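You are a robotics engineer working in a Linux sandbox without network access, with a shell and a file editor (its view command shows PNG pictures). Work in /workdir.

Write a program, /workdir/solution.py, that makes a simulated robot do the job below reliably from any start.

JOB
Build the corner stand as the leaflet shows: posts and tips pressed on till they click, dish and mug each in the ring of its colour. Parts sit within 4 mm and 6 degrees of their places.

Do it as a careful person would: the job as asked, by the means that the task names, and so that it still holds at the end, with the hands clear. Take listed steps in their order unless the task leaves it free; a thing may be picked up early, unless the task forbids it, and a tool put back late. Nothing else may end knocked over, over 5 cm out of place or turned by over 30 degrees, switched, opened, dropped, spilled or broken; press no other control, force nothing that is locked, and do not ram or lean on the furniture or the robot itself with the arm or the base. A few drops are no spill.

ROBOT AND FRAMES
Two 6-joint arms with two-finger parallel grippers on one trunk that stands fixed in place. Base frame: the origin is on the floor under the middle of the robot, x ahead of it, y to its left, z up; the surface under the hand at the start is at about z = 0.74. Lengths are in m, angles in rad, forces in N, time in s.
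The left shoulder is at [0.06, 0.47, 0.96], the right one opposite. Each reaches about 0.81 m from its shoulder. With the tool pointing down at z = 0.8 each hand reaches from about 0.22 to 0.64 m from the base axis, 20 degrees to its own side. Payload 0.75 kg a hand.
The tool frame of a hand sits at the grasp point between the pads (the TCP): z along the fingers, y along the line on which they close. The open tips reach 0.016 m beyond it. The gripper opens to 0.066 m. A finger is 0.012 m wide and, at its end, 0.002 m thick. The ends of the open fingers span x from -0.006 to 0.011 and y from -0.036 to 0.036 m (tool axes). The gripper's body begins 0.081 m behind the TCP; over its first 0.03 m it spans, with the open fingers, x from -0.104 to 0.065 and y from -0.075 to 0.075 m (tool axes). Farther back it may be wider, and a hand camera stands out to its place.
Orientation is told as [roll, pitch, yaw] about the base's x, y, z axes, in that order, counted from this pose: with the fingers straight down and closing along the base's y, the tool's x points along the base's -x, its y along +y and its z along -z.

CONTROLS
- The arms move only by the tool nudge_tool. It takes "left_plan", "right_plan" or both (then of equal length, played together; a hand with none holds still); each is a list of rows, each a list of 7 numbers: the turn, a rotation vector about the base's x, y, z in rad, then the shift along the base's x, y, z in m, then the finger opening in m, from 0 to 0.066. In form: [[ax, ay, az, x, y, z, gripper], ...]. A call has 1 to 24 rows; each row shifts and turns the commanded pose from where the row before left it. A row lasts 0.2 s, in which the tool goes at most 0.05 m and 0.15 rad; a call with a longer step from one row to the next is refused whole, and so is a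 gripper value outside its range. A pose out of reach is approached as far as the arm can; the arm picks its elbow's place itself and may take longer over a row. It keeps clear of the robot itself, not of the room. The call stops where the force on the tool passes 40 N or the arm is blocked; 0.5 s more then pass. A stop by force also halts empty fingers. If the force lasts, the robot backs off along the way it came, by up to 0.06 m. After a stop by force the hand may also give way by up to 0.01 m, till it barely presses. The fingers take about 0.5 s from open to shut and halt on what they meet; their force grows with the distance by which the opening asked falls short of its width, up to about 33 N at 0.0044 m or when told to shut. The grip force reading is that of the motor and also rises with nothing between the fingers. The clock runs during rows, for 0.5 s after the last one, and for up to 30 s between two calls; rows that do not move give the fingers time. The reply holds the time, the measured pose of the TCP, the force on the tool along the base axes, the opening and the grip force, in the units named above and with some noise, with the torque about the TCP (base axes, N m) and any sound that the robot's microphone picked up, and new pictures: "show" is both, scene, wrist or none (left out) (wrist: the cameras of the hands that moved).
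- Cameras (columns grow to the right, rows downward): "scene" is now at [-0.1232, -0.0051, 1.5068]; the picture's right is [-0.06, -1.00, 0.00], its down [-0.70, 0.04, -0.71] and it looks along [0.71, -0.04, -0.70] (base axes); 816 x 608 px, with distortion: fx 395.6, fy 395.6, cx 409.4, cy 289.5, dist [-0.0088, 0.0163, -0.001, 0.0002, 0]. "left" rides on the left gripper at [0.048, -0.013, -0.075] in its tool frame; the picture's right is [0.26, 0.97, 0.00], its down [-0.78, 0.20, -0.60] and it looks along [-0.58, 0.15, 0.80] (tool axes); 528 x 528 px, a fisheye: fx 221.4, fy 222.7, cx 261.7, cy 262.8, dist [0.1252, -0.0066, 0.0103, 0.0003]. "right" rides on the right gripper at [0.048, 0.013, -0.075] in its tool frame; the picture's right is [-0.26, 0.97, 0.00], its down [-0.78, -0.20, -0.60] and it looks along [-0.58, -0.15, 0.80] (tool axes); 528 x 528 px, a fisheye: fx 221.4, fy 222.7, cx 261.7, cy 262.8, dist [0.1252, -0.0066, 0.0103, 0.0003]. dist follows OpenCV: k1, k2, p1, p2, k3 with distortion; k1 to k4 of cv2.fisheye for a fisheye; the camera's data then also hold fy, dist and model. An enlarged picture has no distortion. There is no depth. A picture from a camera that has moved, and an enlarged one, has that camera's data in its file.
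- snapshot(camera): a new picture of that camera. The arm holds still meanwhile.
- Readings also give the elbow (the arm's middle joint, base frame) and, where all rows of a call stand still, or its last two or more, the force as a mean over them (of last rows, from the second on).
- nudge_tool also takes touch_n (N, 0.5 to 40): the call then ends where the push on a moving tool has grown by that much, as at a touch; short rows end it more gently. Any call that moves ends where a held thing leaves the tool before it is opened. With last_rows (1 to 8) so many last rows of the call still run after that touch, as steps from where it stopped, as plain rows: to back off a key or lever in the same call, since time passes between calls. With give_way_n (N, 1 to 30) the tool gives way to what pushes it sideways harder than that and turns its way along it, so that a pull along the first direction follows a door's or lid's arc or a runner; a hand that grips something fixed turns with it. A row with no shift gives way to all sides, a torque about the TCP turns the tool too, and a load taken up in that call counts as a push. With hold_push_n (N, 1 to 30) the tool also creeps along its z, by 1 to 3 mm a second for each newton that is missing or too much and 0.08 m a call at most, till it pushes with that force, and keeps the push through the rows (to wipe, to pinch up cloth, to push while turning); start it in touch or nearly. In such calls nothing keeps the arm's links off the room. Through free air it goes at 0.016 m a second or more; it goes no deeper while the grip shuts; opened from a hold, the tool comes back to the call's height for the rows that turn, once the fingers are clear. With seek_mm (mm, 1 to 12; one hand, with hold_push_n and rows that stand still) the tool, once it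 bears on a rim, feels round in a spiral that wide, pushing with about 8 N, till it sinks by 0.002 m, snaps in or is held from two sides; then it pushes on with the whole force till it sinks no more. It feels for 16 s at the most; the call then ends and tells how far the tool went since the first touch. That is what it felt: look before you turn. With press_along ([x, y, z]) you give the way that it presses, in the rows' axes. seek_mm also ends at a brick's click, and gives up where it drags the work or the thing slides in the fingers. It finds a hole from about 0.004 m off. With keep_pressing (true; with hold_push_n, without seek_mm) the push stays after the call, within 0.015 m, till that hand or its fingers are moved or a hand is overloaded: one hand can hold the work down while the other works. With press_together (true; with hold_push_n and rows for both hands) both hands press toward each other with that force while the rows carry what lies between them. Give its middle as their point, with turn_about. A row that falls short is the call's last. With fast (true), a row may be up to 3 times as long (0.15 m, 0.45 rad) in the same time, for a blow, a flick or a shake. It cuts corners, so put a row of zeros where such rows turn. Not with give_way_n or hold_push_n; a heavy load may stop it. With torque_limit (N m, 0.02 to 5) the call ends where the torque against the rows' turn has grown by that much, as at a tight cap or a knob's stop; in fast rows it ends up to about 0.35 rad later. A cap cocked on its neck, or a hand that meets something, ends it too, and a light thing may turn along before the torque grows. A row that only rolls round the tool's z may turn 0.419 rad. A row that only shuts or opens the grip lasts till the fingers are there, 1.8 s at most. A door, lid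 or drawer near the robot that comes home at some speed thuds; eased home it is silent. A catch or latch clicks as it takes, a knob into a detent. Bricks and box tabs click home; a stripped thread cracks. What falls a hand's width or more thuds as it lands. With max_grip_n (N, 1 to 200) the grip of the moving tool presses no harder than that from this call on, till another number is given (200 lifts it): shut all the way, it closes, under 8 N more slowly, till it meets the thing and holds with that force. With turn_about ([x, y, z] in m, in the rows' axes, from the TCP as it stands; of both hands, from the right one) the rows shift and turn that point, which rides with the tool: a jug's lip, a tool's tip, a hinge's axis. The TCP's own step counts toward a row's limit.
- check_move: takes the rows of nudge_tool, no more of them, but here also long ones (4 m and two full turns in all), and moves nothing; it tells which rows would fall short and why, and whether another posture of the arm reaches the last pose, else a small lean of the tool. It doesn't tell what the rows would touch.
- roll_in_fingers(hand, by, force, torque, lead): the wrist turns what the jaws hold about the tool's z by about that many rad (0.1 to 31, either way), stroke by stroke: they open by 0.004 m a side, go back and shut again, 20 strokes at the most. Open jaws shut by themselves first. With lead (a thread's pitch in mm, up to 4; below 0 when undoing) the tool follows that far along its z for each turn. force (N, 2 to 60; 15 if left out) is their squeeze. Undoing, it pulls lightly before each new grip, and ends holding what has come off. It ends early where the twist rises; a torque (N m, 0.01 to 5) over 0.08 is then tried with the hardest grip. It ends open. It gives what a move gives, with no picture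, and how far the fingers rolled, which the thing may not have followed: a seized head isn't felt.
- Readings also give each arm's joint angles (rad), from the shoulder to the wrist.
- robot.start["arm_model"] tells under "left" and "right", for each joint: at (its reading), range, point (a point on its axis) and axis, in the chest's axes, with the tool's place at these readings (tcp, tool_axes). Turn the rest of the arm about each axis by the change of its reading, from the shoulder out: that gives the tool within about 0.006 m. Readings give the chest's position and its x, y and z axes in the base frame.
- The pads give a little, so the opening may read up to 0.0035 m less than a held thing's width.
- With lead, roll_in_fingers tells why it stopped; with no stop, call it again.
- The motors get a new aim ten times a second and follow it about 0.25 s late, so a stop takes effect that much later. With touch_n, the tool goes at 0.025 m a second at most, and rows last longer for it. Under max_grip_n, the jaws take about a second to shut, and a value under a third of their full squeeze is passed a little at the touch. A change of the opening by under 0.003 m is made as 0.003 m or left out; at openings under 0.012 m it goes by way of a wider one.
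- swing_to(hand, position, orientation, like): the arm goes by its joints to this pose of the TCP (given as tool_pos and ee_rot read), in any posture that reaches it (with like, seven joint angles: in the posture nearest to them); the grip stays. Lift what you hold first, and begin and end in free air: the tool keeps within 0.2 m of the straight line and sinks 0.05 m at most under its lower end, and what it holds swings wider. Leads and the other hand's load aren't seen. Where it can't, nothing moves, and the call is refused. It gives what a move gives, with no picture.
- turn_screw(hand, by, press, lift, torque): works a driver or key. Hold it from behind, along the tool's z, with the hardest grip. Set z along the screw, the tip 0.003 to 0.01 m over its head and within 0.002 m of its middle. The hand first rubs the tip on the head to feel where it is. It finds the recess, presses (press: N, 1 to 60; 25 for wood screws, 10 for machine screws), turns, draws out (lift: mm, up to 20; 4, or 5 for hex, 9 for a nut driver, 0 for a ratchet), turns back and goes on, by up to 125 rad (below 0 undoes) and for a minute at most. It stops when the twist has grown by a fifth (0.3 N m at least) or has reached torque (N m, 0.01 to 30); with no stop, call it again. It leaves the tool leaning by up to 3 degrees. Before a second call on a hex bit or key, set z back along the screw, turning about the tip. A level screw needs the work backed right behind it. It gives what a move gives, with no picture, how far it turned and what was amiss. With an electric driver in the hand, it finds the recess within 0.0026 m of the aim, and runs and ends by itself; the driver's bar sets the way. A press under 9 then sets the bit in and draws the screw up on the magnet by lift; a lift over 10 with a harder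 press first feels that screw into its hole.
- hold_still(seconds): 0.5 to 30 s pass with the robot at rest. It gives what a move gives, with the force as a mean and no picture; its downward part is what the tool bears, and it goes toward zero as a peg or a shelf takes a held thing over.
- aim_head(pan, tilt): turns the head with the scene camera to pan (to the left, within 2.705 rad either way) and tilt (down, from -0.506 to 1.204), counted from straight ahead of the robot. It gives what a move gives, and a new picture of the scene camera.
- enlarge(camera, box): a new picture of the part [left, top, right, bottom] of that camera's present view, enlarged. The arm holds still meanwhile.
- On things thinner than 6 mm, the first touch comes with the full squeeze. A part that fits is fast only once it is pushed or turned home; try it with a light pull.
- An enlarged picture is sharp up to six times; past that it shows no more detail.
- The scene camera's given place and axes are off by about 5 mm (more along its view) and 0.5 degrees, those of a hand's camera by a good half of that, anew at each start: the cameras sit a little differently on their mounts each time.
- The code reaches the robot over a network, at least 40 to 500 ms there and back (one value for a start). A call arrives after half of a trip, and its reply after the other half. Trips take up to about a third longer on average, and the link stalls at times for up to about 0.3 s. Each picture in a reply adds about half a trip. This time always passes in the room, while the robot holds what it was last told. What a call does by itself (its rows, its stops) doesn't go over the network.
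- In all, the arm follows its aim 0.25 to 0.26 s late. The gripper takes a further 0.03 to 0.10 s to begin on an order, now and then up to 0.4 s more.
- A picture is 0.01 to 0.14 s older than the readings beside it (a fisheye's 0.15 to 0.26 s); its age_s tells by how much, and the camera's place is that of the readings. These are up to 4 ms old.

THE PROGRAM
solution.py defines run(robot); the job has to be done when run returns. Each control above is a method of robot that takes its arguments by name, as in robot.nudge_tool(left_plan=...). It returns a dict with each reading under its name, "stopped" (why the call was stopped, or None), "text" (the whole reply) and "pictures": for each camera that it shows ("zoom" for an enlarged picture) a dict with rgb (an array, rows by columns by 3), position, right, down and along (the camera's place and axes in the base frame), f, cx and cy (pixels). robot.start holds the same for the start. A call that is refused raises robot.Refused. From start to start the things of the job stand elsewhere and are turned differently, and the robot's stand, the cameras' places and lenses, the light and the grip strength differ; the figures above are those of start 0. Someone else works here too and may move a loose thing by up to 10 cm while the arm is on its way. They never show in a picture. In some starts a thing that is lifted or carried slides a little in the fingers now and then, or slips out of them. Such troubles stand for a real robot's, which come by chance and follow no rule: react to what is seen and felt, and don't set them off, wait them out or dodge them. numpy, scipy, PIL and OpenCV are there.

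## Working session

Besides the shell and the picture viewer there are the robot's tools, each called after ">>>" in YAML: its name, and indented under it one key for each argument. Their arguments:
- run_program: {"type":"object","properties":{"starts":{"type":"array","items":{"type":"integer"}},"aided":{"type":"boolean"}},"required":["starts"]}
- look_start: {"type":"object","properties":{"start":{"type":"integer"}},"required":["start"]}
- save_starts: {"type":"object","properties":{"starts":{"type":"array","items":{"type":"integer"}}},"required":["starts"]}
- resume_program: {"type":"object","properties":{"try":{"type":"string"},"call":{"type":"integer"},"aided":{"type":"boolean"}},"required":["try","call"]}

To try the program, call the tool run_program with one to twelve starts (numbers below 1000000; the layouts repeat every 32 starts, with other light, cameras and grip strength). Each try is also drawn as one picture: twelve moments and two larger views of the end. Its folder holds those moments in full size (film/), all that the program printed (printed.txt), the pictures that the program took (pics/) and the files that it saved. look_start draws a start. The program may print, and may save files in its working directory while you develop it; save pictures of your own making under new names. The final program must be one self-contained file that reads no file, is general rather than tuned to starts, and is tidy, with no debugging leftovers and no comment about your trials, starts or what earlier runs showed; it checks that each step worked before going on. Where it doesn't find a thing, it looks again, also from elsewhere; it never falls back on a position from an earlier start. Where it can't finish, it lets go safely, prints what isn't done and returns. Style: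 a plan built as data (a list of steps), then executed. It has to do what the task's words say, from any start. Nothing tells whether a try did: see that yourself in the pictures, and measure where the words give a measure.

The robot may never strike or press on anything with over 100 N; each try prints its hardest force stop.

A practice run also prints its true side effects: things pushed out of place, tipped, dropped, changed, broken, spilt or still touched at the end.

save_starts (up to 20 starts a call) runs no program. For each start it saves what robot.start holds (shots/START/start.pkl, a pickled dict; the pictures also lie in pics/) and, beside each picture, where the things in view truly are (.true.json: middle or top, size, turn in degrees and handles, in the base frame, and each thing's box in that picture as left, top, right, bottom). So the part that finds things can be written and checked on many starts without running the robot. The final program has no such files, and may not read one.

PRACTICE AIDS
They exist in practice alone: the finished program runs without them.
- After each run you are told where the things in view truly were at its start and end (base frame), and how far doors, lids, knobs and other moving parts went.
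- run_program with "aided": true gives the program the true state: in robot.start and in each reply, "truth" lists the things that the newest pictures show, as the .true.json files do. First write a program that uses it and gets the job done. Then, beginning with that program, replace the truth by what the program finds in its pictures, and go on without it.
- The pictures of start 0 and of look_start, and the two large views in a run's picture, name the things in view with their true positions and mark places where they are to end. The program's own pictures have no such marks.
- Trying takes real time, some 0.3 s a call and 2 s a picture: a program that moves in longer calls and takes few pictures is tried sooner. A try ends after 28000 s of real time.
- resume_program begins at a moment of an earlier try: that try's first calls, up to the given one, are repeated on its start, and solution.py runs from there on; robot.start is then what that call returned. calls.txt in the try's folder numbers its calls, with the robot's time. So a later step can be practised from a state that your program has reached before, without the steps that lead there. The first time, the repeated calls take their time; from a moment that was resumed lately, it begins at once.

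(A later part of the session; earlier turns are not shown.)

```bash
cd /workdir; cat src/d_vision.py src/c_shapes.py
```

```text
# ----------------------------------------------------------------------------
# Pictures, and fitting the models' edges to them
# ----------------------------------------------------------------------------

GRADIENT_UNIT = 1e-4


def camera_pose(picture):
    u, _, v = np.linalg.svd(np.array([picture["right"], picture["down"], picture["along"]], float).T)
    return pose(picture["position"], u @ v)


def features(rgb):
    """Brightness, orange against blue and green, on the scale of LOOKS."""
    red, green, blue = np.moveaxis(np.float32(rgb), -1, 0)
    total = red + green + blue + 30
    return np.stack([0.12 * np.log(total / 3), (red - blue) / total, (green - (red + blue) / 2) / total], -1)


def sample(image, pixels):
    flat = np.asarray(pixels, np.float32).reshape(-1, 2)
    grid = np.resize(flat, (len(flat) // 1024 + 1, 1024, 2))
    values = cv2.remap(image, grid, None, cv2.INTER_LINEAR, borderMode=cv2.BORDER_REPLICATE)
    return values.reshape(-1, image.shape[2])[:len(flat)].reshape(*np.shape(pixels)[:-1], image.shape[2])


class Rig:
    """What a camera rides on."""

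    def __init__(self, frame):
        self.pose = frame


class View:
    """A picture taken by a camera that sits at `mount` on `rig`."""

    def __init__(self, picture, rig, mount=np.eye(4)):
        self.rig, self.mount = rig, mount
        self.focal = np.array([picture["f"], picture.get("fy", picture["f"])], float)
        self.middle = np.array([picture["cx"], picture["cy"]], float)
        self.model, self.dist = picture.get("model"), picture.get("dist")
        self.rgb = np.ascontiguousarray(picture["rgb"], np.uint8)
        self.size = np.array(self.rgb.shape[1::-1])
        self.gradients = {}

    @property
    def pose(self):
        return self.rig.pose @ self.mount

    @property
    def eye(self):
        return self.pose[:3, 3]

    def project(self, points):
        p = apply(inv(self.pose), points)
        if self.model == "fisheye":
            angle = np.arctan2(np.hypot(p[..., :1], p[..., 1:2]), p[..., 2:])
            xy = unit(p[..., :2]) * angle * np.polyval([*self.dist[::-1], 1], angle ** 2)
        else:
            xy = p[..., :2] / np.maximum(p[..., 2:], 1e-4)
            if self.model:
                k1, k2, p1, p2, k3 = self.dist
                r2 = np.minimum((xy ** 2).sum(-1, keepdims=True), 4.0)
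                xy = xy * (np.polyval([k3, k2, k1, 1], r2) + 2 * xy @ [[p2], [p1]]) + r2 * [p2, p1]
        return xy * self.focal + self.middle

    def rays(self, pixels):
        xy = (pixels - self.middle) / self.focal
        if self.model == "fisheye":
            angles = np.linspace(0, 1.7, 600)
            angle = np.interp(norm(xy, axis=1), angles * np.polyval([*self.dist[::-1], 1], angles ** 2), angles)
            local = np.c_[unit(xy) * np.sin(angle)[:, None], np.cos(angle)]
        else:
            if self.model:
                xy = cv2.undistortPoints(xy[:, None], np.eye(3), np.array(self.dist, float))[:, 0]
            local = unit(np.c_[xy, np.ones(len(xy))])
        return local @ self.pose[:3, :3].T

    def shows(self, pixels, border=4):
        inside = ((pixels > border) & (pixels < self.size - 1 - border)).all(-1)
        if self.model == "fisheye":
            inside &= norm(pixels - self.middle, axis=-1) < 275
        return inside

    def scale_at(self, point):
        """About how many pixels a metre takes at that point."""
        return self.focal[0] / norm(point - self.eye)

    def detail(self, point):
        """The same, but nothing where the point is not in the picture."""
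        return self.scale_at(point) * self.shows(self.project(point), 15)

    def gradient(self, blur):
        """The steps of the features along the rows and the columns, as high as they are at an edge.

        It takes little memory: it counts in whole GRADIENT_UNITs, and is the smaller the more it is blurred.
        """
        if blur not in self.gradients:
            down, right = np.gradient(cv2.GaussianBlur(features(self.rgb), (0, 0), blur), axis=(0, 1))
            steps = np.dstack([right, down]) * float(2.5 * np.hypot(blur, 1) / GRADIENT_UNIT)
            self.gradients[blur] = cv2.resize(steps, (self.size // int(blur)).tolist()).astype(np.int16)
        return self.gradients[blur]


class Edges:
    """The points of a thing's edges at which a view should show a change of colour."""

    def __init__(self, view, thing, things, spacing=5.0):
        self.view, self.thing = view, thing
        eye, scale = view.eye, view.scale_at(thing.centre)
        pieces = [piece for solid in thing.solids
                  for piece in solid.edges(apply(inv(thing.pose), eye), max(spacing / scale, 0.0006))]
        local, along = (np.vstack(part) for part in zip(*pieces))
        points, along = apply(thing.pose, local), along @ thing.pose[:3, :3].T
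        shown = view.shows(view.project(points)) & ((points - eye) @ view.pose[:3, Z] > 0.005)
        local, points, along = local[shown], points[shown], along[shown]
        across = unit(np.cross(points - eye, along))
        beside = points + np.multiply.outer([-2.5 / scale - 0.0003, -0.0003, 0.0003, 2.5 / scale + 0.0003], across)
        depth, material, owner = (a.reshape(4, -1) for a in cast(things, eye, unit(beside - eye).reshape(-1, 3)))
        changes = np.nan_to_num(np.diff(LOOK[material], axis=0))
        change, (before, size, after) = changes[1], norm(changes, axis=2)
        front = np.argmin(depth[1:3], axis=0) + 1, np.arange(len(points))
        wooden = WOODEN[material].all(0)
        keep = ((owner[front] == things.index(thing)) & (abs(depth[front] - norm(points - eye, axis=1)) < 0.008)
                & (size > 0.05) & (np.maximum(before, after) < np.where(wooden, 0.6, 0.35) * size))
        for fickle, foils in FICKLE.items():
            keep &= (material != MATERIAL[fickle]).all(0) | np.isin(material, [MATERIAL[foil] for foil in foils]).any(0)
        self.local, self.change, self.wooden = local[keep], change[keep], wooden[keep]
        self.outward = -np.diff((owner[1:3, keep] == things.index(thing)).astype(int), axis=0)[0]
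        self.pixels = self.targets = view.project(points[keep])
        self.normals = unit(view.project(points[keep] + 1e-4 * along[keep]) - self.pixels)[:, ::-1] * [1, -1]
        side = view.project(points[keep] + 1e-4 * across[keep]) - self.pixels
        self.normals *= np.sign((side * self.normals).sum(1, keepdims=True))
        self.found = np.zeros(len(self.local), bool)

    def __len__(self):
        return len(self.local)

    def strength(self, steps, some=slice(None)):
        """The share of the expected change that is in these steps; between two kinds of wood any change counts."""
        change = np.float32(self.change[some])
        expected = (steps * (change / (change ** 2).sum(1, keepdims=True))).sum(-1)
        return np.where(self.wooden[some], np.hypot(2 * steps[..., 0], steps[..., 1]) / 0.13, expected)

    def search(self, reach):
        """Looks up to `reach` pixels across each edge for the change of colour."""
        offsets = np.arange(-reach - 4, reach + 4.1, 0.5)[:, None]
        line, along = self.pixels + offsets[..., None] * self.normals, self.normals[:, ::-1] * [1, -1]
        strip = np.mean([sample(self.view.rgb, line + k * along) for k in (-1.5, 0, 1.5)], axis=0)
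        step = self.strength(8 * gaussian_filter1d(features(strip), 2.0, axis=0, order=1))
        peak = (step >= np.roll(step, 1, 0)) & (step > np.roll(step, -1, 0)) & (abs(offsets) <= reach)
        merit = np.where(peak, np.minimum(step, 1.2) * np.exp(-(offsets / (1.3 * reach)) ** 2), 0)
        best, points = merit.argmax(0), np.arange(len(self))
        self.found = (merit[best, points] > 0) & (step[best, points] > 0.17)
        # The features tell which edge it is, but lean toward its dark side: the plain colours tell where it lies.
        slope = norm(gaussian_filter1d(strip, 1.5, axis=0, order=1), axis=-1)
        best = np.where(abs(offsets - offsets[best, 0]) <= 1.5, slope, 0).argmax(0).clip(1, len(offsets) - 2)
        before, top, after = (slope[best + k, points] for k in (-1, 0, 1))
        bend = np.minimum(before - 2 * top + after, -1e-9)
        offset = offsets[best, 0] + 0.25 * np.clip((before - after) / bend, -1, 1)
        self.targets = self.pixels + np.where(self.found, offset, 0)[:, None] * self.normals

    def errors(self):
        return ((self.targets - self.view.project(apply(self.thing.pose, self.local))) * self.normals).sum(1)

    def contrast(self, gradient, pixels, some=slice(None)):
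        """For each set of places of the points: how well the edges show there, 1 at best."""
        steps = sample(gradient, (pixels + 0.5) * (gradient.shape[1::-1] / self.view.size) - 0.5)
        x, y = np.float32(GRADIENT_UNIT * self.normals[some]).T[..., None]
        across = self.strength(x * steps[..., :3] + y * steps[..., 3:], some)
        along = self.strength(y * steps[..., :3] - x * steps[..., 3:], some)
        return np.clip(2.5 * (across - abs(along)), -0.3, 1).mean(-1)

    def motion(self, body):
        """How the points move in the picture with a twist of a body."""
        sign = self.thing.moves_with(body) - (body is self.view.rig)
        if not sign:
            return np.zeros((len(self), 2, 6))
        points = apply(self.thing.pose, self.local)
        here = self.view.project(points)
        shift = np.stack([self.view.project(points + 1e-5 * axis) - here for axis in np.eye(3)], -1) / 1e-5
        return sign * np.concatenate([shift, np.cross((points - body.pose[:3, 3])[:, None], shift)], -1)

    def slopes(self, free):
        """How the errors fall with a twist of each free body."""
        return np.hstack([np.einsum("ij,ijk->ik", self.normals, self.motion(body)) for body in free])


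def all_edges(views, things, subjects):
    return [edges for view in views for thing in subjects if len(edges := Edges(view, thing, things))]


def likeness(views, things, subjects):
    """How well the subjects' edges show in the pictures (1 at best), and how many points of them are in sight."""
    edges = all_edges(views, things, subjects)
    count = sum(map(len, edges))
    return sum(len(e) * e.contrast(e.view.gradient(1), e.pixels) for e in edges) / (count + 3), count


def move_body(body, twist, things):
    """Twists a body, and with it what it holds."""
    before = body.pose
    body.pose = twisted(before, twist)
    for thing in things:
        if thing is not body and thing.moves_with(body):
            thing.pose = body.pose @ inv(before) @ thing.pose


def hunt(views, things, subjects, body, covariance, effort=1.0):
    """Tries many likely twists of a body, and applies the one that lays the edges best on the pictures."""
    edges = all_edges(views, things, subjects)
    if not edges:
        return
    some = slice(None, None, sum(map(len, edges)) // 200 + 1)
    root = np.linalg.cholesky(covariance)
    motions = [e.motion(body)[some] @ root for e in edges]
    shares = np.array([len(m) for m in motions]) / sum(map(len, motions))
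    random, best = np.random.default_rng(0), np.zeros((1, 6))
    for width, count in zip((1.3, 0.45, 0.2, 0.1), (effort * np.array([4000, 2000, 1000, 1000])).astype(int)):
        tries = np.vstack([best, np.resize(best, (count, 6)) + width * random.standard_normal((count, 6))])
        score = -0.004 * (tries ** 2).sum(1)
        for e, motion, share in zip(edges, motions, shares):
            blur = 2 ** int(np.log2(np.clip(width * np.median(norm(motion, axis=(1, 2))) / 2.5, 1, 8)))
            for batch in np.array_split(np.arange(len(tries)), len(tries) // 1000 + 1):
                pixels = e.pixels[some] + np.tensordot(tries[batch], motion, (1, 2))
                score[batch] += share * e.contrast(e.view.gradient(blur), pixels, some)
        best = tries[np.argsort(-score)[:25]]
    move_body(body, root @ best[0], things)


def fit(views, things, subjects, priors, reaches=(8, 5, 3), starts=None):
    """Moves the bodies in `priors` (body: covariance) till the subjects' edges lie on the pictures.

    `starts` has the poses from which some priors count. Returns the covariance of each body.
    """
    free = list(priors)
    firmness = block_diag(*[inv(priors[body]) for body in free])
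    moved = np.concatenate([twist_between((starts or {}).get(body, body.pose), body.pose) for body in free])
    for reach in reaches:
        edges = all_edges(views, things, subjects)
        for e in edges:
            e.search(reach)
        slopes = [e.slopes(free) for e in edges]
        for width in (0.6 * reach, 0.35 * reach, 0.25 * reach):
            normal, pull = firmness.copy(), -firmness @ moved
            for e, slope in zip(edges, slopes):
                noise = np.hypot(1.0, 0.00025 * e.view.scale_at(e.thing.centre))
                errors = e.errors()
                weight = e.found / (1 + (errors / width) ** 2) ** 2 / noise ** 2
                # A whole outline may show a little too wide or too narrow: that tells nothing of the distance.
                swell = weight * e.outward
                weighted = slope.T * weight - np.outer(slope.T @ swell, swell) / (swell @ e.outward + 2 / noise ** 2)
                normal += weighted @ slope
                pull += weighted @ errors
            step = np.linalg.solve(normal, pull)
            moved = moved + step
            for body, twist in zip(free, step.reshape(-1, 6)):
                move_body(body, twist, things)
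    covariance = inv(normal)
    return {body: covariance[6 * k:6 * k + 6, 6 * k:6 * k + 6] for k, body in enumerate(free)}


def scan(view, things, floors, kind, attitudes, within):
    """Scores and poses at which one more thing, resting on one of the floors, would fit the picture."""
    grid = np.mgrid[0:view.size[1]:3, 0:view.size[0]:3][::-1]
    pixels = grid.reshape(2, -1).T
    rays = view.rays(pixels)
    depth, material, _ = cast(floors, view.eye, rays)
    spots = view.eye + rays * np.minimum(depth, 9)[:, None]
    explained = np.isfinite(cast([thing for thing in things if thing not in floors], view.eye, rays)[0])
    explained = cv2.dilate(explained.reshape(grid.shape[1:]).astype(np.float32), np.ones((3, 3)))
    gradient = view.gradient(1.5 if kind in ROUND else 2.5)
    gradient = gradient * (1 - cv2.resize(explained, gradient.shape[1::-1]))[..., None]
    usable = np.flatnonzero(view.shows(pixels) & within(spots))
    patches = np.c_[pixels // (0.25 * view.focal), material][usable]
    guesses = []
    for patch in np.unique(patches, axis=0):
        places = spots[usable[(patches == patch).all(1)]]
        middle, floor = places.mean(0), "table or tray" if kind == "base" else list(LOOKS)[int(patch[2])]
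        backdrop = Thing("floor", pose(middle), [box((-2, 2), (-2, 2), (-0.02, 0), floor)])
        for attitude in attitudes:
            thing = Thing(kind, pose(middle) @ attitude)
            edges = Edges(view, thing, [thing, backdrop], 3.0)
            if len(edges) < 10:
                continue
            points, shifts = apply(thing.pose, edges.local), places - middle
            for count, keep in ((14, len(shifts) // 30 + 10), (60, 25)):
                some = slice(None, None, max(1, len(points) // count))
                scores = edges.contrast(gradient, view.project(points[some] + shifts[:, None]), some)
                order = np.argsort(-scores)[:keep]
                shifts, scores = shifts[order], scores[order]
            guesses += zip(scores, pose(shifts) @ thing.pose)
    return guesses


def colouring(view, things, thing):
    """How well a view shows a thing's colours; the base must not show a shelf's ring, nor a tray the table's wood."""
    pixels = view.project(thing.centre) + thing.size * view.scale_at(thing.centre) * DISC
    pixels = pixels[view.shows(pixels)]
    _, material, owner = cast(things, view.eye, view.rays(pixels))
    own, shown = owner == things.index(thing), features(sample(view.rgb, pixels))[:, 1:]
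    if not own.any():
        return 1.0
    orange, green = shown[own].T
    if thing.kind == "base":
        return max(0, 1 - 20 * np.mean((orange < -0.15) | (green > 0.12)))
    if thing.kind == "tray":
        return np.clip(1.5 - 2 * np.mean(orange > np.percentile(shown[:, 0], (10, 75)).mean()), 0, 1)
    hues = LOOK[material[own], 1:]
    coloured = norm(hues, axis=1) > 0.2
    right = coloured & ((shown[own] * hues).sum(1) > 0.35 * (hues ** 2).sum(1))
    return min(1, 1.3 * (right.sum() + 1) / (coloured.sum() + 1))


# ----------------------------------------------------------------------------
# The things of the job. A thing's origin lies in its underside: on the axis of
# a round one, and at the square corner of the base and the shelves.
# ----------------------------------------------------------------------------

TABLE_TOP = 0.74
SLAB_TOP, POST_RISE, SHELF_FLOOR, STUD_FOOT, WALL = 0.020, 0.085, 0.014, 0.017, 0.003
PEGS = [(0.014, 0.014), (0.014, 0.1235), (0.1235, 0.014)]
RING = (0.064, 0.064)


def quadrant(inset):
    """The outline of the base and the shelves, moved inward by inset."""
    points = np.vstack([(0, 0), 0.1403 * about(Z, np.linspace(0, np.pi / 2, 13))[:, :2, X]])
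    after = unit(np.roll(points, -1, 0) - points)[:, ::-1] * [-1, 1]
    before = np.roll(after, 1, 0)
    return points + inset * (after + before) / (1 + (after * before).sum(1, keepdims=True))


def oblong(inset):
    """The outline of a tray, moved inward by inset."""
    corners = np.array([(1, 1), (-1, 1), (-1, -1), (1, -1)]) * (0.159, 0.083)
    angles = np.add.outer(np.arange(4), (0, 0.5, 1)).ravel() * np.pi / 2
    return np.repeat(corners, 3, 0) + (0.012 - inset) * about(Z, angles)[:, :2, X]


def slab(material, outline, sections, hollow=None):
    """A block through an outline at several (inset, height)."""
    loops = [level(outline(inset), z)[np.r_[0:len(outline(0)), 0]] for inset, z in sections]
    return Block(np.vstack(loops), material, loops, hollow)


def turned(material, profile, centre=(0.0, 0.0)):
    return Lathe([(r, z, material) for r, z in profile], centre)


def cup(colour, outer, inner, height):
    return Lathe([(0, 0.002, None), (outer, 0.002, colour), (outer, height, colour), (inner, height, colour),
                  (inner, 0.005, f"{colour} inside"), (0, 0.005, f"{colour} inside")])


def shelf(colour, outer, inner, stud_radius, stud_top):
    hollow = slab("white", quadrant, [(WALL, SHELF_FLOOR), (WALL, 0.07)])
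    ring = [(outer, SHELF_FLOOR), (outer, 0.0193), (inner, 0.0193), (inner, SHELF_FLOOR)]
    stud = [(0, 0), (0.01, 0), (0.01, STUD_FOOT), (stud_radius, STUD_FOOT), (stud_radius, stud_top), (0, stud_top)]
    return [slab("white", quadrant, [(0, 0.0105), (0, 0.0257)], hollow), turned(colour, ring, RING),
            *[turned("white", stud, peg) for peg in PEGS]]


SHEET = np.array([(0.142, 0.21, 0.265), (0, 0.21, 0.003), (0, -0.21, 0.003), (0.142, -0.21, 0.265)])
SHAPES = {
    "table": [box((-0.2, 0.6), (-0.65, 0.65), (-0.03, 0), "table")],  # from midway between the trays
    "tray": [slab("tray", oblong, [(0.006, 0), (0, 0.005), (0, 0.007), (0.0045, 0.011)],
                  hollow=slab("tray", oblong, [(0.007, 0.005), (0.007, 0.06)]))],
    "tray pin": [turned("tray", [(0.005, 0), (0.005, 0.009), (0, 0.009)])],
    "leaflet": [Block(np.vstack([SHEET, SHEET + (0.0002, 0, 0)]), "paper", [SHEET])],
    "base": [slab("marble", quadrant, [(0, 0.003), (0, 0.0194)]),
             *[turned("steel", [(0.005, 0.0194), (0.005, 0.032), (0, 0.032)], peg) for peg in PEGS]],
    "soap shelf": shelf("blue", 0.0334, 0.0302, 0.005, 0.029),
    "mug shelf": shelf("green", 0.0294, 0.0262, 0.004, 0.026),
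    "post": [Lathe([(0, 0, None), (0.009, 0, "steel"), (0.009, 0.0123, "steel"), (0.009, POST_RISE, "bamboo"),
                    (0.004, POST_RISE, "end grain"), (0.004, 0.0925, "mirrored bamboo"),
                    (0.0025, 0.094, "steel"), (0, 0.094, "steel")])],
    "tip": [Lathe([(0, 0, None), (0.0045, 0, "hole"), (0.009, 0, "end grain"), (0.009, 0.007, "bamboo"),
                   (0.0099, 0.014, "bamboo"), (0.0079, 0.0194, "bamboo"), (0, 0.022, "end grain")])],
    "dish": [cup("blue", 0.028, 0.025, 0.0232)],
    "mug": [cup("green", 0.0237, 0.0208, 0.0747)]}
STOCK = {"tray": 2, "leaflet": 1, "soap shelf": 1, "mug shelf": 1, "base": 1, "post": 6, "mug": 1, "dish": 1, "tip": 3}
ROUND = ("post", "tip", "dish", "mug")
FLAT = ("base", "soap shelf", "mug shelf")
PARTS = FLAT + ROUND
LYING_RADIUS = {"post": 0.009, "tip": 0.0095, "mug": 0.024}


def upright(kind, count):
    """Poses of a thing that stands with its middle over the origin, turned all round."""
    return all_round(count) @ pose(-Thing(kind, pose()).middle * (1, 1, 0))


def lying(kind, count):
    """Poses of a round thing that lies with its middle over the origin, turned all round."""
    return raised(all_round(count) @ about(Y, np.pi / 2) @ pose(-Thing(kind, pose()).middle), LYING_RADIUS[kind])


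# ----------------------------------------------------------------------------
# The robot's own shape
# ----------------------------------------------------------------------------

# Sections through a finger in the tool's frame: its extent in x, its extent outward from the gap, and z.
FINGER = [((-0.0015, 0.0082), (0.0005, 0.0023), 0.0155), ((-0.0138, 0.0156), (0.0037, 0.017), -0.02),
          ((-0.029, 0.029), (0.006, 0.028), -0.05), ((-0.029, 0.029), (0.007, 0.029), -0.08)]
FINGER_BACK = np.array([0.003, 0.006, 0.003])  # a point on the flat outer side of a shut finger
HAND_BULGE = np.array([(-0.115, 0, -0.147)])  # the corner of the hand that stands out farthest
WRIST_TO_TRUNK, BODY_FRONT = 0.195, 0.16  # the least distance of a wrist from the trunk's axis, and x of the bulge


def finger_sections(side, gap):
    return [np.array([(x, side * (gap / 2 + y), z) for x in xs for y in ys]) for xs, ys, z in FINGER]


def fingertips(gap, material):
    return [Block(np.vstack([end, root]), material, [np.array([root[3], end[3], end[2], end[0], root[0]])])
            for end, root, *_ in (finger_sections(side, gap) for side in (-1, 1))]


def hand_solids(side, gap):
    camera = -0.013 * side
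    return [*fingertips(gap, "robot"),
            *[Block(np.vstack(finger_sections(finger, gap)[1:]), "robot") for finger in (-1, 1)],
            box((-0.02, 0.02), (-0.076, 0.076), (-0.108, -0.079), "robot"),
            box((-0.035, 0.035), (-0.038, 0.038), (-0.23, -0.09), "robot"),
            box((-0.115, -0.035), (-0.024, 0.024), (-0.147, -0.098), "robot"),
            box((0.044, 0.064), (camera - 0.01, camera + 0.01), (-0.092, -0.072), "robot")]


def limb_solids(joints):
    return [Block(np.vstack([a + 0.028 * CUBE, b + 0.028 * CUBE]), "robot") for a, b in zip(joints, joints[1:])]
```

```bash
cd /workdir; cat dev/t21.py; echo ------; cat dev/t8.py; echo ------; cat dev/core.py; echo -----; cat dev/runner.py; ls runs | tr '\n' ' '; ls shots | tr '\n' ' '
```

```text
# replay the first survey of a run offline: t21.py RUN [RUN..]; draws pics/t.png for the last
import sys,time; sys.path.insert(0,'/workdir/dev')
import core
from core import *
cv2.setNumThreads(1)
def replay(run,draw_it=False):
    L=[]
    with open(f'/workdir/runs/{run}/log.pkl','rb') as f:
        while len(L)<22:
            try: n,kw,r=pickle.load(f)
            except EOFError: break
            for v in r['pictures'].values(): v['rgb']=cv2.imdecode(v['rgb'],1)
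            L.append((n,kw,r))
    class R: start=L[0][2]
    arms=[Arm(R,n) for n in('left','right')]
    ih=[i for i,l in enumerate(L) if l[0]=='aim_head'][0]
    for a in arms: a.read(L[ih][2])
    sc=Scene(R,arms); sc.head.pose=camera_pose(L[ih][2]['pictures']['scene'])
    i0=[i for i,l in enumerate(L) if l[0]=='snapshot' and l[1]['camera']=='scene'][0]
    views=[View(L[i0][2]['pictures']['scene'],sc.head)]+[View(L[i][2]['pictures']['zoom'],sc.head) for i in range(i0+1,i0+5)]
    rest=[View(l[2]['pictures']['zoom'],sc.head) for l in L[i0+5:] if l[0]=='enlarge']
    sc.close_ups=lambda things: rest or views[1:]
    s=int(run.split('start')[1])%32
    tj=json.load(open(glob.glob(f'/workdir/shots/{s}/**/*scene*.true.json',recursive=True)[0]))
    truth=truth_things((L[i0][2].get('truth') or [])+(tj if isinstance(tj,list) else tj['things']))
    qs={}
    def LOG(tag,*a):
        if tag=='found': qs[a[2]]=a[1]
    core.LOG=LOG; t0=time.time()
    sc.search(views)
    out={}
    def err(t):
        d,u=min([(norm((u.centre-t.centre)[:2]),u) for u in truth if u.kind==t.kind]+[(9,t)],key=lambda a:a[0]); return (t.centre-u.centre)[:2]
    bias=np.median([err(t) for t in sc.of_kind('base','dish','mug','tip')],axis=0)
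    for t in sc.of_kind(*STOCK):
        e=(err(t)-bias)*1e3; out.setdefault(t.kind,[]).append('%.2f%s'%(qs[t],'(%.0f,%.0f)'%tuple(e) if norm(e)>(2.5 if t.kind!='leaflet' else 15) else ''))
    print(run,'%.0fs'%(time.time()-t0),' | '.join(k[:4]+' '+' '.join(v) for k,v in out.items()),'MISSING '+str([k for k in STOCK if sc.missing(k)]) if any(map(sc.missing,STOCK)) else '',flush=True)
    if draw_it:
        E=all_edges(views,sc.bodies,sc.of_kind(*STOCK))
        for e in E: e.search(3)
        ims=[draw(v,E) for v in views]+[draw(views[0],[])]
        ims=[cv2.resize(im,(816,608)) for im in ims]
        cv2.imwrite('/workdir/pics/t.png',np.vstack([np.hstack(ims[:2]),np.hstack(ims[2:4]),np.hstack(ims[4:6])])[...,::-1])
    return sc,views,truth,bias
if __name__=='__main__':
    for run in sys.argv[1:]: replay(run,len(sys.argv)==2)
------
import sys,time; sys.path.insert(0,'/workdir/dev')
import core
from core import *
out={}
for s in map(int,sys.argv[1:]):
    L=load(f'/workdir/runs/014_start{s}/log.pkl')
    class R: start=L[3][2]
    sc=Scene(R,[]); head=sc.head
    full=View(L[3][2]['pictures']['scene'],head); zooms=[View(L[i][2]['pictures']['zoom'],head) for i in(4,5)]
    truth=truth_things(L[3][2]['truth']); log={}
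    def LOG(tag,kind,q,t,ov,qs):
        if q<0.15: return
        d,u=min([(norm((u.centre-t.centre)[:2]),u) for u in truth if u.kind==kind]+[(9,None)],key=lambda a:a[0])
        ang=0 if u is None or kind=='tray' else (np.degrees(np.arccos(np.clip(u.pose[:3,2]@t.pose[:3,2],-1,1))) if kind in ROUND else np.degrees(norm(twist_between(u.pose,t.pose)[3:])))
        log.setdefault(kind,[]).append(('%s%.2f%s'%('' if d<0.02 or u is None else 'X',q,'' if ang<25 or d>0.035 else 'a'),ov))
    core.LOG=LOG
    t0=time.time(); sc.search([full]+zooms)
    print(s,'%.0fs'%(time.time()-t0),' | '.join(k+' '+' '.join([a for a,o in v if not o][:STOCK[k]+1]+['('+a+')' for a,o in v if o and a.endswith('a')][:1]) for k,v in log.items()),flush=True)
    pickle.dump((head.pose,[(t.kind,t.pose) for t in sc.things]),open(f'/workdir/dev/found{s}.pk','wb'))
------
import glob,pickle,json,os,sys
sys.path.insert(0,'/workdir/dev')
_S=os.environ.get('SRC','src')
for _f in sorted(_S+'/'+f for f in os.listdir('/workdir/'+_S) if f.endswith('.py')):
    exec(compile(open('/workdir/'+_f).read(),_f,'exec'))
from devlib import load, Rec
def LOG(*a): pass
def support(e,tol=1.5): return int((e.found&(abs(e.errors())<tol)).sum())
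Edges.support=support
from mont import mont
np.set_printoptions(precision=4, suppress=True, linewidth=170)
def flat_pose(x,y,z,yaw=0.): return pose((x,y,z))@about(Z,yaw)
def mm(t): return (np.array(t)*[1e3,1e3,1e3,57.3,57.3,57.3][:len(t)]).round(1)
def truth_things(ts):
    out=[Thing('table',flat_pose(0,0,0.74))]
    for t in ts:
        n=t['name']; c=np.array(t['centre']); z=c[2]-t['size'][2]/2; yaw=np.radians(t['yaw']-90)
        k={'marble stand base':'base','bamboo post':'post','post tip':'tip','round soap dish':'dish','tooth mug':'mug','black shelf tray':'tray','black post tray':'tray'}.get(n,'tray' if 'tray' in n else n)
        if 'leaflet' in n: out.append(Thing('leaflet',flat_pose(c[0],c[1],0.74,np.radians(t['yaw']+90))@pose((-0.0965,0,0)))); continue
        if k not in SHAPES: continue
        if t['tilt']==0: z=t['foot_top_z'][0]
        P=flat_pose(c[0],c[1],z,yaw)
        if k in('base','soap shelf','mug shelf'): P=P@pose((-0.07,-0.07,0))
        if t['tilt']>80 and k=='tip': P=flat_pose(c[0],c[1],0.74,np.pi/2)@lying('tip',1)[0]
        out.append(Thing(k,P))
    return out
def draw(view,edges,scale=1):
    im=view.rgb.astype(np.uint8).copy(); im=cv2.resize(im,None,fx=scale,fy=scale,interpolation=cv2.INTER_CUBIC) if scale!=1 else im
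    for e in edges:
        if e.view is not view or not len(e.local): continue
        px=view.project(apply(e.thing.pose,e.local)); ok=e.found&(abs(e.errors())<1.5)
        for p,o in zip(px,ok):
            q=((p+0.5)*scale-0.5)*16
            cv2.circle(im,(int(q[0]),int(q[1])),18,(0,255,255) if o else (255,0,0),-1,cv2.LINE_AA,4)
    return im
def shapes_for(g):
    keep=dict(G); G.update(g); S=make_shapes(); G.update(keep); return S
def calibrate(groups, keys, rounds=6, G=None):
    """groups: list of (views, things, subjects, priors)"""
    from scipy.spatial import cKDTree
    G=dict(G or globals()['G'])
    def setshapes(G):
        S=shapes_for(G)
        for _,things,_,_ in groups:
            for t in things:
                if t.kind in S: t.reshape(S[t.kind])
        return S
    for rd in range(rounds):
        setshapes(G); reach=[8,6,4,3,3,3,3,3,3,3][rd]
        H=np.eye(len(keys))/0.003**2; g=np.zeros(len(keys)); tot=[0,0,0]
        SS=[shapes_for({**G,k:G[k]+2e-5}) for k in keys]
        for views,things,subjects,priors in groups:
            fit(views,things,subjects,priors,(reach,reach)); free=list(priors); E=all_edges(views,things,subjects)
            for e in E: e.search(reach)
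            Js=[];Jg=[];w=[];er=[]
            for e in E:
                eye=apply(inv(e.thing.pose),e.view.eye); sp=max(5/e.view.scale_at(e.thing.centre),0.0006)
                base=e.view.project(apply(e.thing.pose,e.local)); cols=[]
                for S in SS:
                    P=np.vstack([p for s in S[e.thing.kind] for p,_ in s.edges(eye,sp)])
                    d,i=cKDTree(P).query(e.local); c=((e.view.project(apply(e.thing.pose,P[i]))-base)*e.normals).sum(1)/2e-5
                    cols.append(np.where(d<1e-4,c,0))
                Jg.append(np.array(cols).T); Js.append(e.slopes(free)); r=e.errors(); er.append(r); w.append(e.found/(1+(r/(0.4*reach))**2)**2)
                tot[0]+=len(r); tot[1]+=e.support(); tot[2]+=(np.minimum(abs(r),1.5)*e.found).sum()
            Js,Jg,w,er=np.vstack(Js),np.vstack(Jg),np.concatenate(w),np.concatenate(er)
            A=Js.T@(w[:,None]*Js)+block_diag(*[inv(priors[b]) for b in free]); B=Js.T@(w[:,None]*Jg); Ai=inv(A)
            H+=Jg.T@(w[:,None]*Jg)-B.T@Ai@B; g+=Jg.T@(w*er)-B.T@Ai@(Js.T@(w*er))
        st=np.linalg.solve(H,g)
        for k,s in zip(keys,st): G[k]+=s
        print(rd,tot[0],tot[1],'mean err %.3f'%(tot[2]/tot[0]))
    setshapes(G)
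    print(' '.join('%s=%.2f(%.2f)'%(k,G[k]*1e3,s*1e3) for k,s in zip(keys,np.sqrt(np.diag(inv(H))))))
    return G
def upgrade(b):
    b.scene.__dict__.setdefault('witness',None); b.scene.__dict__.setdefault('floors',[('table','tray'),FLAT])
    for t in b.scene.things: t.reshape(SHAPES[t.kind]); t.__dict__.setdefault('home',bool(t.holder and not t.in_hand))
def load_state(run,call):
    u=pickle.Unpickler(open(f'/workdir/runs/{run}/state{call:03d}.pk','rb')); u.persistent_load=lambda p:None
    b,_=u.load(); upgrade(b); return b
def load_look(path):
    u=pickle.Unpickler(open(path,'rb')); u.persistent_load=lambda p:None
    sc,arm,part,views,subjects=u.load()
    for v in views: v.rgb=cv2.imdecode(v.rgb,1)
    for t in sc.things: t.reshape(SHAPES[t.kind])
    return sc,arm,part,views,subjects
-----
import sys,time,io,traceback; sys.path.insert(0,'/workdir/dev')
import core
from core import *
from tiptruth import tips_on_shelf
class P(pickle.Pickler):
    def persistent_id(s,o): return 'robot' if isinstance(o,Rec) else None
def run(robot):
    cv2.setNumThreads(1)
    cfg=json.load(open('/workdir/dev/cfg.json')); rec=Rec(robot); out=open('dev.log','w'); t0=time.time(); S=dict(n=0,truth=[],base=0)
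    def say(*a): print('%3d %4.0f'%(rec.n+S['base'],time.time()-t0),*a,file=out,flush=True)
    put=rec._put
    def _put(name,kw,r):
        if r.get('truth') and r.get('pictures'): S['truth']=r['truth']
        if r.get('heard'): say('   heard',r['heard'])
        if r.get('stopped'): say('   STOPPED',r['stopped'],[r.get(h+'_ft_force') for h in('left','right')])
        for k in r:
            if 'out of reach' in k: say('   SHORT',r[k])
        put(name,kw,r); rec._last=r
    rec._put=_put
    NAMES={'marble stand base':'base','bamboo post':'post','post tip':'tip','round soap dish':'dish','tooth mug':'mug'}
    def err(t):
        if t is None: return None
        c=[(np.array(u['centre']),u) for u in S['truth'] if NAMES.get(u['name'],u['name'])==t.kind]
        if not c: return None
        mid=apply(t.pose,{'base':(.07,.07,.016),'soap shelf':(.07,.07,.0145),'mug shelf':(.07,.07,.013),'dish':(0,0,.0115),'mug':(0,0,.037)}.get(t.kind,t.middle))
        p,u=min(c,key=lambda a:norm(a[0]-mid)); return mid-p,u
    def LOG(tag,*a):
        if tag=='camera': say(tag,a[0],mm(a[1]),'q%.2f'%a[2][0])
        elif tag=='found':
            if a[1]>0.2: e=err(a[2]); say(tag,a[0],'%.2f'%a[1],a[2].centre.round(3),'axis',a[2].pose[:3,2].round(1),mm(e[0]) if e else '')
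        elif tag=='lag':
            if abs(a[1]).max()>0.02 or abs(a[0].sag).max()>0.05: say('   LAG',a[0].name,(a[1]*1e3).round(),'sag',(a[0].sag*1e3).round(),'q',a[0].joints.round(2),'F',a[0].reading('ft_force'))
        elif tag=='recheck':
            if a[1]<0.45: say(tag,a[0].kind,'q%.2f share%.2f'%a[1:])
        elif tag=='look':
            sc,arm,part,views,subjects,starts,q=a; S['n']+=1; E=all_edges(views,sc.bodies,subjects)
            for e in E: e.search(3)
            if cfg.get('dump'):
                keep=[(v.rgb,v.gradients) for v in views]
                for v in views: v.rgb=cv2.imencode('.png',v.rgb.astype(np.uint8))[1]; v.gradients={}
                with open('look%03d.pk'%S['n'],'wb') as f: P(f).dump((sc,arm,part,views,subjects))
                for v,(a_,b_) in zip(views,keep): v.rgb,v.gradients=a_,b_
            ims=[draw(v,E) for v in views]; ims=[cv2.resize(im,(int(im.shape[1]*528/im.shape[0]),528)) for im in ims]
            cv2.imwrite('dbg%03d_%s.jpg'%(S['n'],part.kind.replace(' ','') if part else 'x'),np.hstack(ims)[...,::-1],[1,92])
            e=err(part); eb=err((sc.of_kind('base') or [None])[0])
            rel=''
            if part and part.in_hand: rel=' inhand '+str(mm(twist_between(inv(starts[arm.hand])@starts[part],inv(arm.pose)@part.pose)))
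            elif part: rel=' part '+str(mm(twist_between(starts[part],part.pose)[:3]))
            say('  look#%d'%S['n'],'q',np.round(q,2),'hand',mm(twist_between(starts[arm.hand],arm.pose)),rel,*(['err',mm(e[0]-eb[0]),'tilt',e[1]['tilt']] if e and eb else []))
        elif tag=='route':
            r=a[1]; g=inv(r.part.pose)@r.tool; say('ROUTE',r.part.kind+'(aside)'*bool(r.ghosts),'on the x',r.arm.name,'cost %.1f lean %.2f w%.0f'%(r.cost,np.arccos(np.clip(-r.tool[2,2],-1,1)),r.width*1e3),r.part.place.round(3),r.arm.joints_for(r.tool).round(2))
        elif tag=='push': r=a[0]; say(' PUSH',r.part.kind,r.arm.name,'cost %.1f lean %.2f'%(r.cost,np.arccos(-r.tool[2,2])),r.arm.joints_for(r.tool).round(2))
        elif tag=='grasp': arm,part,g=a; say('  grasp miss',mm(twist_between(part.pose@g,arm.pose)))
        elif tag=='deliver': arm,f,seated=a; say(' deliver','seat' if seated else 'stop',f[:3,3].round(3),'gap %.1f'%(arm.gap*1e3),arm.joints_for(f@inv(arm.held.pose)@arm.pose).round(2))
        elif tag in('hover','down'): part,seat=a[-2:]; say('  '+tag,mm(twist_between(seat,part.pose)))
        elif tag=='press': arm,f,st=a; say('  press',f,mm(twist_between(st,arm.pose)),'F',arm.reading('ft_force'))
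        elif tag=='state':
            b=a[0]
            keep,b.troubles=b.troubles,None
            with open('state%03d.pk'%(rec.n+S['base']),'wb') as f: P(f).dump((b,rec.start))
            b.troubles=keep
            if cfg.get('steps') and 13-len(b.to_do())>=cfg['steps']: raise SystemExit
        elif tag=='truth':
            if S['truth'] or a: say('  TRUTH',tips_on_shelf(rec.snapshot(camera='scene')),*a)
        else: say(tag,*a)
    core.LOG=LOG; core.print=lambda *a:(say('PRINT',*a),print(*a))
    if cfg.get('patch'): exec(open('/workdir/dev/patch.py').read(),core.__dict__)
    try:
        if robot.start.get('time')==0: core.run(rec)
        else:
            def when(run,call): return next(float(l.split()[1]) for l in open(glob.glob('/workdir/runs/%s*/calls.txt'%run)[0]) if l.split()[0]==str(call))
            cfg['resume']=min(cfg['resume'],key=lambda c:abs(when(c[0],c[-1])-robot.start['time'])); S['base']=cfg['resume'][1]; say('resumed',cfg['resume'])
            u=pickle.Unpickler(open(glob.glob('/workdir/runs/%s/state%03d.pk'%tuple(cfg['resume'][:2]))[0],'rb')); u.persistent_load=lambda p:rec
            b,rec.start=u.load(); upgrade(b); S['base']=cfg['resume'][-1]; cfg['rec']=rec; cfg['now']=robot.start; b.troubles=(Trouble,rec.Refused); (core.experiment(b,cfg) if cfg.get('experiment') else b.build())
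    except SystemExit: pass
    except Exception:
        say(traceback.format_exc()); print('CRASH',traceback.format_exc()[-300:])
    say('end')
002_start1 004_start0 005_start0 006_start0 006_start4 006_start9 007_start0 008_start0 009_start1 009_start27 009_start7 010_start0 011_start0 012_start0 013_start0 014_start10 014_start13 014_start15 014_start18 014_start2 014_start21 014_start25 014_start3 014_start30 014_start31 014_start4 014_start7 015_start0 016_start0 017_start0 018_start0 019_start0 020_start0 021_start0 022_start0 023_start1 023_start5 024_start2 024_start30 024_start31 024_start4 025_start10 025_start13 025_start15 025_start2 025_start3 025_start31 025_start4 025_start7 026_start11 026_start12 026_start13 026_start14 026_start16 026_start17 026_start19 026_start2 026_start31 026_start4 026_start6 026_start8 027_start12 028_start12 029_start11 029_start13 029_start16 029_start17 029_start19 029_start2 029_start31 029_start4 030_start11 031_start13 032_start13 032_start2 032_start20 032_start22 032_start23 032_start30 032_start31 032_start9 033_start19 033_start25 033_start3 033_start6 034_start30 035_start0 035_start20 035_start24 035_start26 035_start28 035_start29 035_start30 035_start31 036_start1 036_start17 036_start20 036_start26 036_start29 036_start3 036_start30 036_start5 037_start17 037_start20 038_start12 038_start13 038_start17 038_start2 038_start20 038_start22 038_start7 038_start9 039_start1000 039_start1002 039_start1006 039_start1007 039_start1010 039_start1013 039_start1017 039_start1019 040_start1019 040_start2019 040_start2022 040_start2027 040_start2042 040_start2043 040_start2046 040_start2047 0 1 10 11 12 13 14 15 16 17 18 19 2 20 21 22 23 24 25 26 27 28 29 3 30 3000 3001 3002 3003 3004 3005 3006 3007 3008 3009 3010 3011 3012 3013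 3014 3015 3016 3017 3018 3019 31 4 5 6 7 8 9 
```

```bash
cd /workdir; head -30 runs/040_start2046/dev.log | grep -v LAG | cut -c1-170; python3 dev/t21.py 040_start2046
```

```text
  5   12 camera left [ 1.3  3.   2.9 -0.   0.   0. ] q0.95
  6   14 camera right [ 0.3 -1.2 -2.3  0.  -0.  -0. ] q0.92
 11   44 found tray 0.71 [ 0.514 -0.12   0.745] axis [-0. -0.  1.] 
 11   45 found tray 0.70 [0.872 0.091 0.745] axis [-0. -0.  1.] 
 11   50 found leaflet 0.73 [0.764 0.211 0.874] axis [0. 0. 1.] 
 11  115 found base 0.97 [0.489 0.14  0.757] axis [ 0. -0.  1.] [ 6.1 -7.1 -0. ]
 11  117 found mug shelf 0.87 [0.58  0.341 0.753] axis [-0. -0.  1.] [12.4 -2.9 -5. ]
 11  131 found post 0.79 [ 0.531 -0.172  0.792] axis [ 0. -0.  1.] [ 0.6 -7.4 -0. ]
 11  132 found post 0.70 [ 0.531 -0.117  0.792] axis [-0.  0.  1.] [ 0.9 -7.4 -0. ]
 11  132 found post 0.68 [ 0.531 -0.062  0.792] axis [-0.  0.  1.] [ 1.3 -7.4  0. ]
 11  190 found post 0.54 [0.663 0.147 0.749] axis [-0. -1.  0.] [132.7 202.4 -42.9]
 11  190 found post 0.21 [0.584 0.248 0.749] axis [ 1.  -0.3 -0. ] [ 53.6 302.8 -43. ]
 11  195 found mug 0.93 [ 0.615 -0.161  0.783] axis [0. 0. 1.] [ 1.5 -8.2 -0. ]
 11  199 found dish 0.64 [ 0.594 -0.091  0.758] axis [-0. -0.  1.] [ 1.2 -7.  -0.5]
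 15  269 found tip 0.85 [0.547 0.002 0.751] axis [-0. -0.  1.] [ 1.9 -7.5 -0. ]
 15  270 found tip 0.48 [ 0.511 -0.066  0.754] axis [0.1 1.  0. ] [-34.5 -75.    3.5]
 15  270 found tip 0.37 [ 0.497 -0.124  0.756] axis [-0. -0.  1.] [  12.  -139.7    7. ]
 32  296 recheck post q0.43 share0.98
 32  297 recheck tip q0.38 share0.99
 32  466 found post 0.61 [0.658 0.232 0.75 ] axis [ 0. -1. -0.] [128.3 287.1 -41.7]
 36  495   look#1 q [0.8 1. ] hand [  0.4 -10.4  -0.7  -0.4   0.   -4.2] 
 36  504 found post 0.21 [0.512 0.238 0.787] axis [ 0. -0.  1.] [-18.3 292.6  -5. ]
 36  509 found post 0.25 [ 0.591 -0.006  0.748] axis [-1.   0.1  0.1] [ 60.6  49.  -43.9]
 39  521   look#2 q [0.67 1.  ] hand [ 5.3  1.3 -1.  -0.3  0.1 -0.7] 
 39  528 found post 0.54 [ 0.766 -0.507  0.787] axis [-0. -0.  1.] [ 236.4 -341.9   -5. ]
 45  548   look#3 q [0.72 1.  ] hand [-4.7 -0.4  3.7  1.2 -1.7  2. ] 
 48  571   look#4 q [0.63 1.  ] hand [ 3.  -1.4 -2.1  0.4  0.3  0.6] 
 48  583 ROUTE tip(aside) on the x left cost 7.2 lean 0.60 w20 [0.544 0.001 0.74 ] [-0.71 -0.34  0.8  -0.32  0.57  0.49]
040_start2046 68s tray 0.66(357,209) 0.62 | leaf 0.72 | base 0.96 | mug  0.90(5,4) | post 0.70 0.65 0.55 0.51(128,176) 0.47(132,299) | mug 0.89 | dish 0.61 | tip 0.81 0.40(-36,-68) MISSING ['soap shelf', 'post', 'tip']
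```

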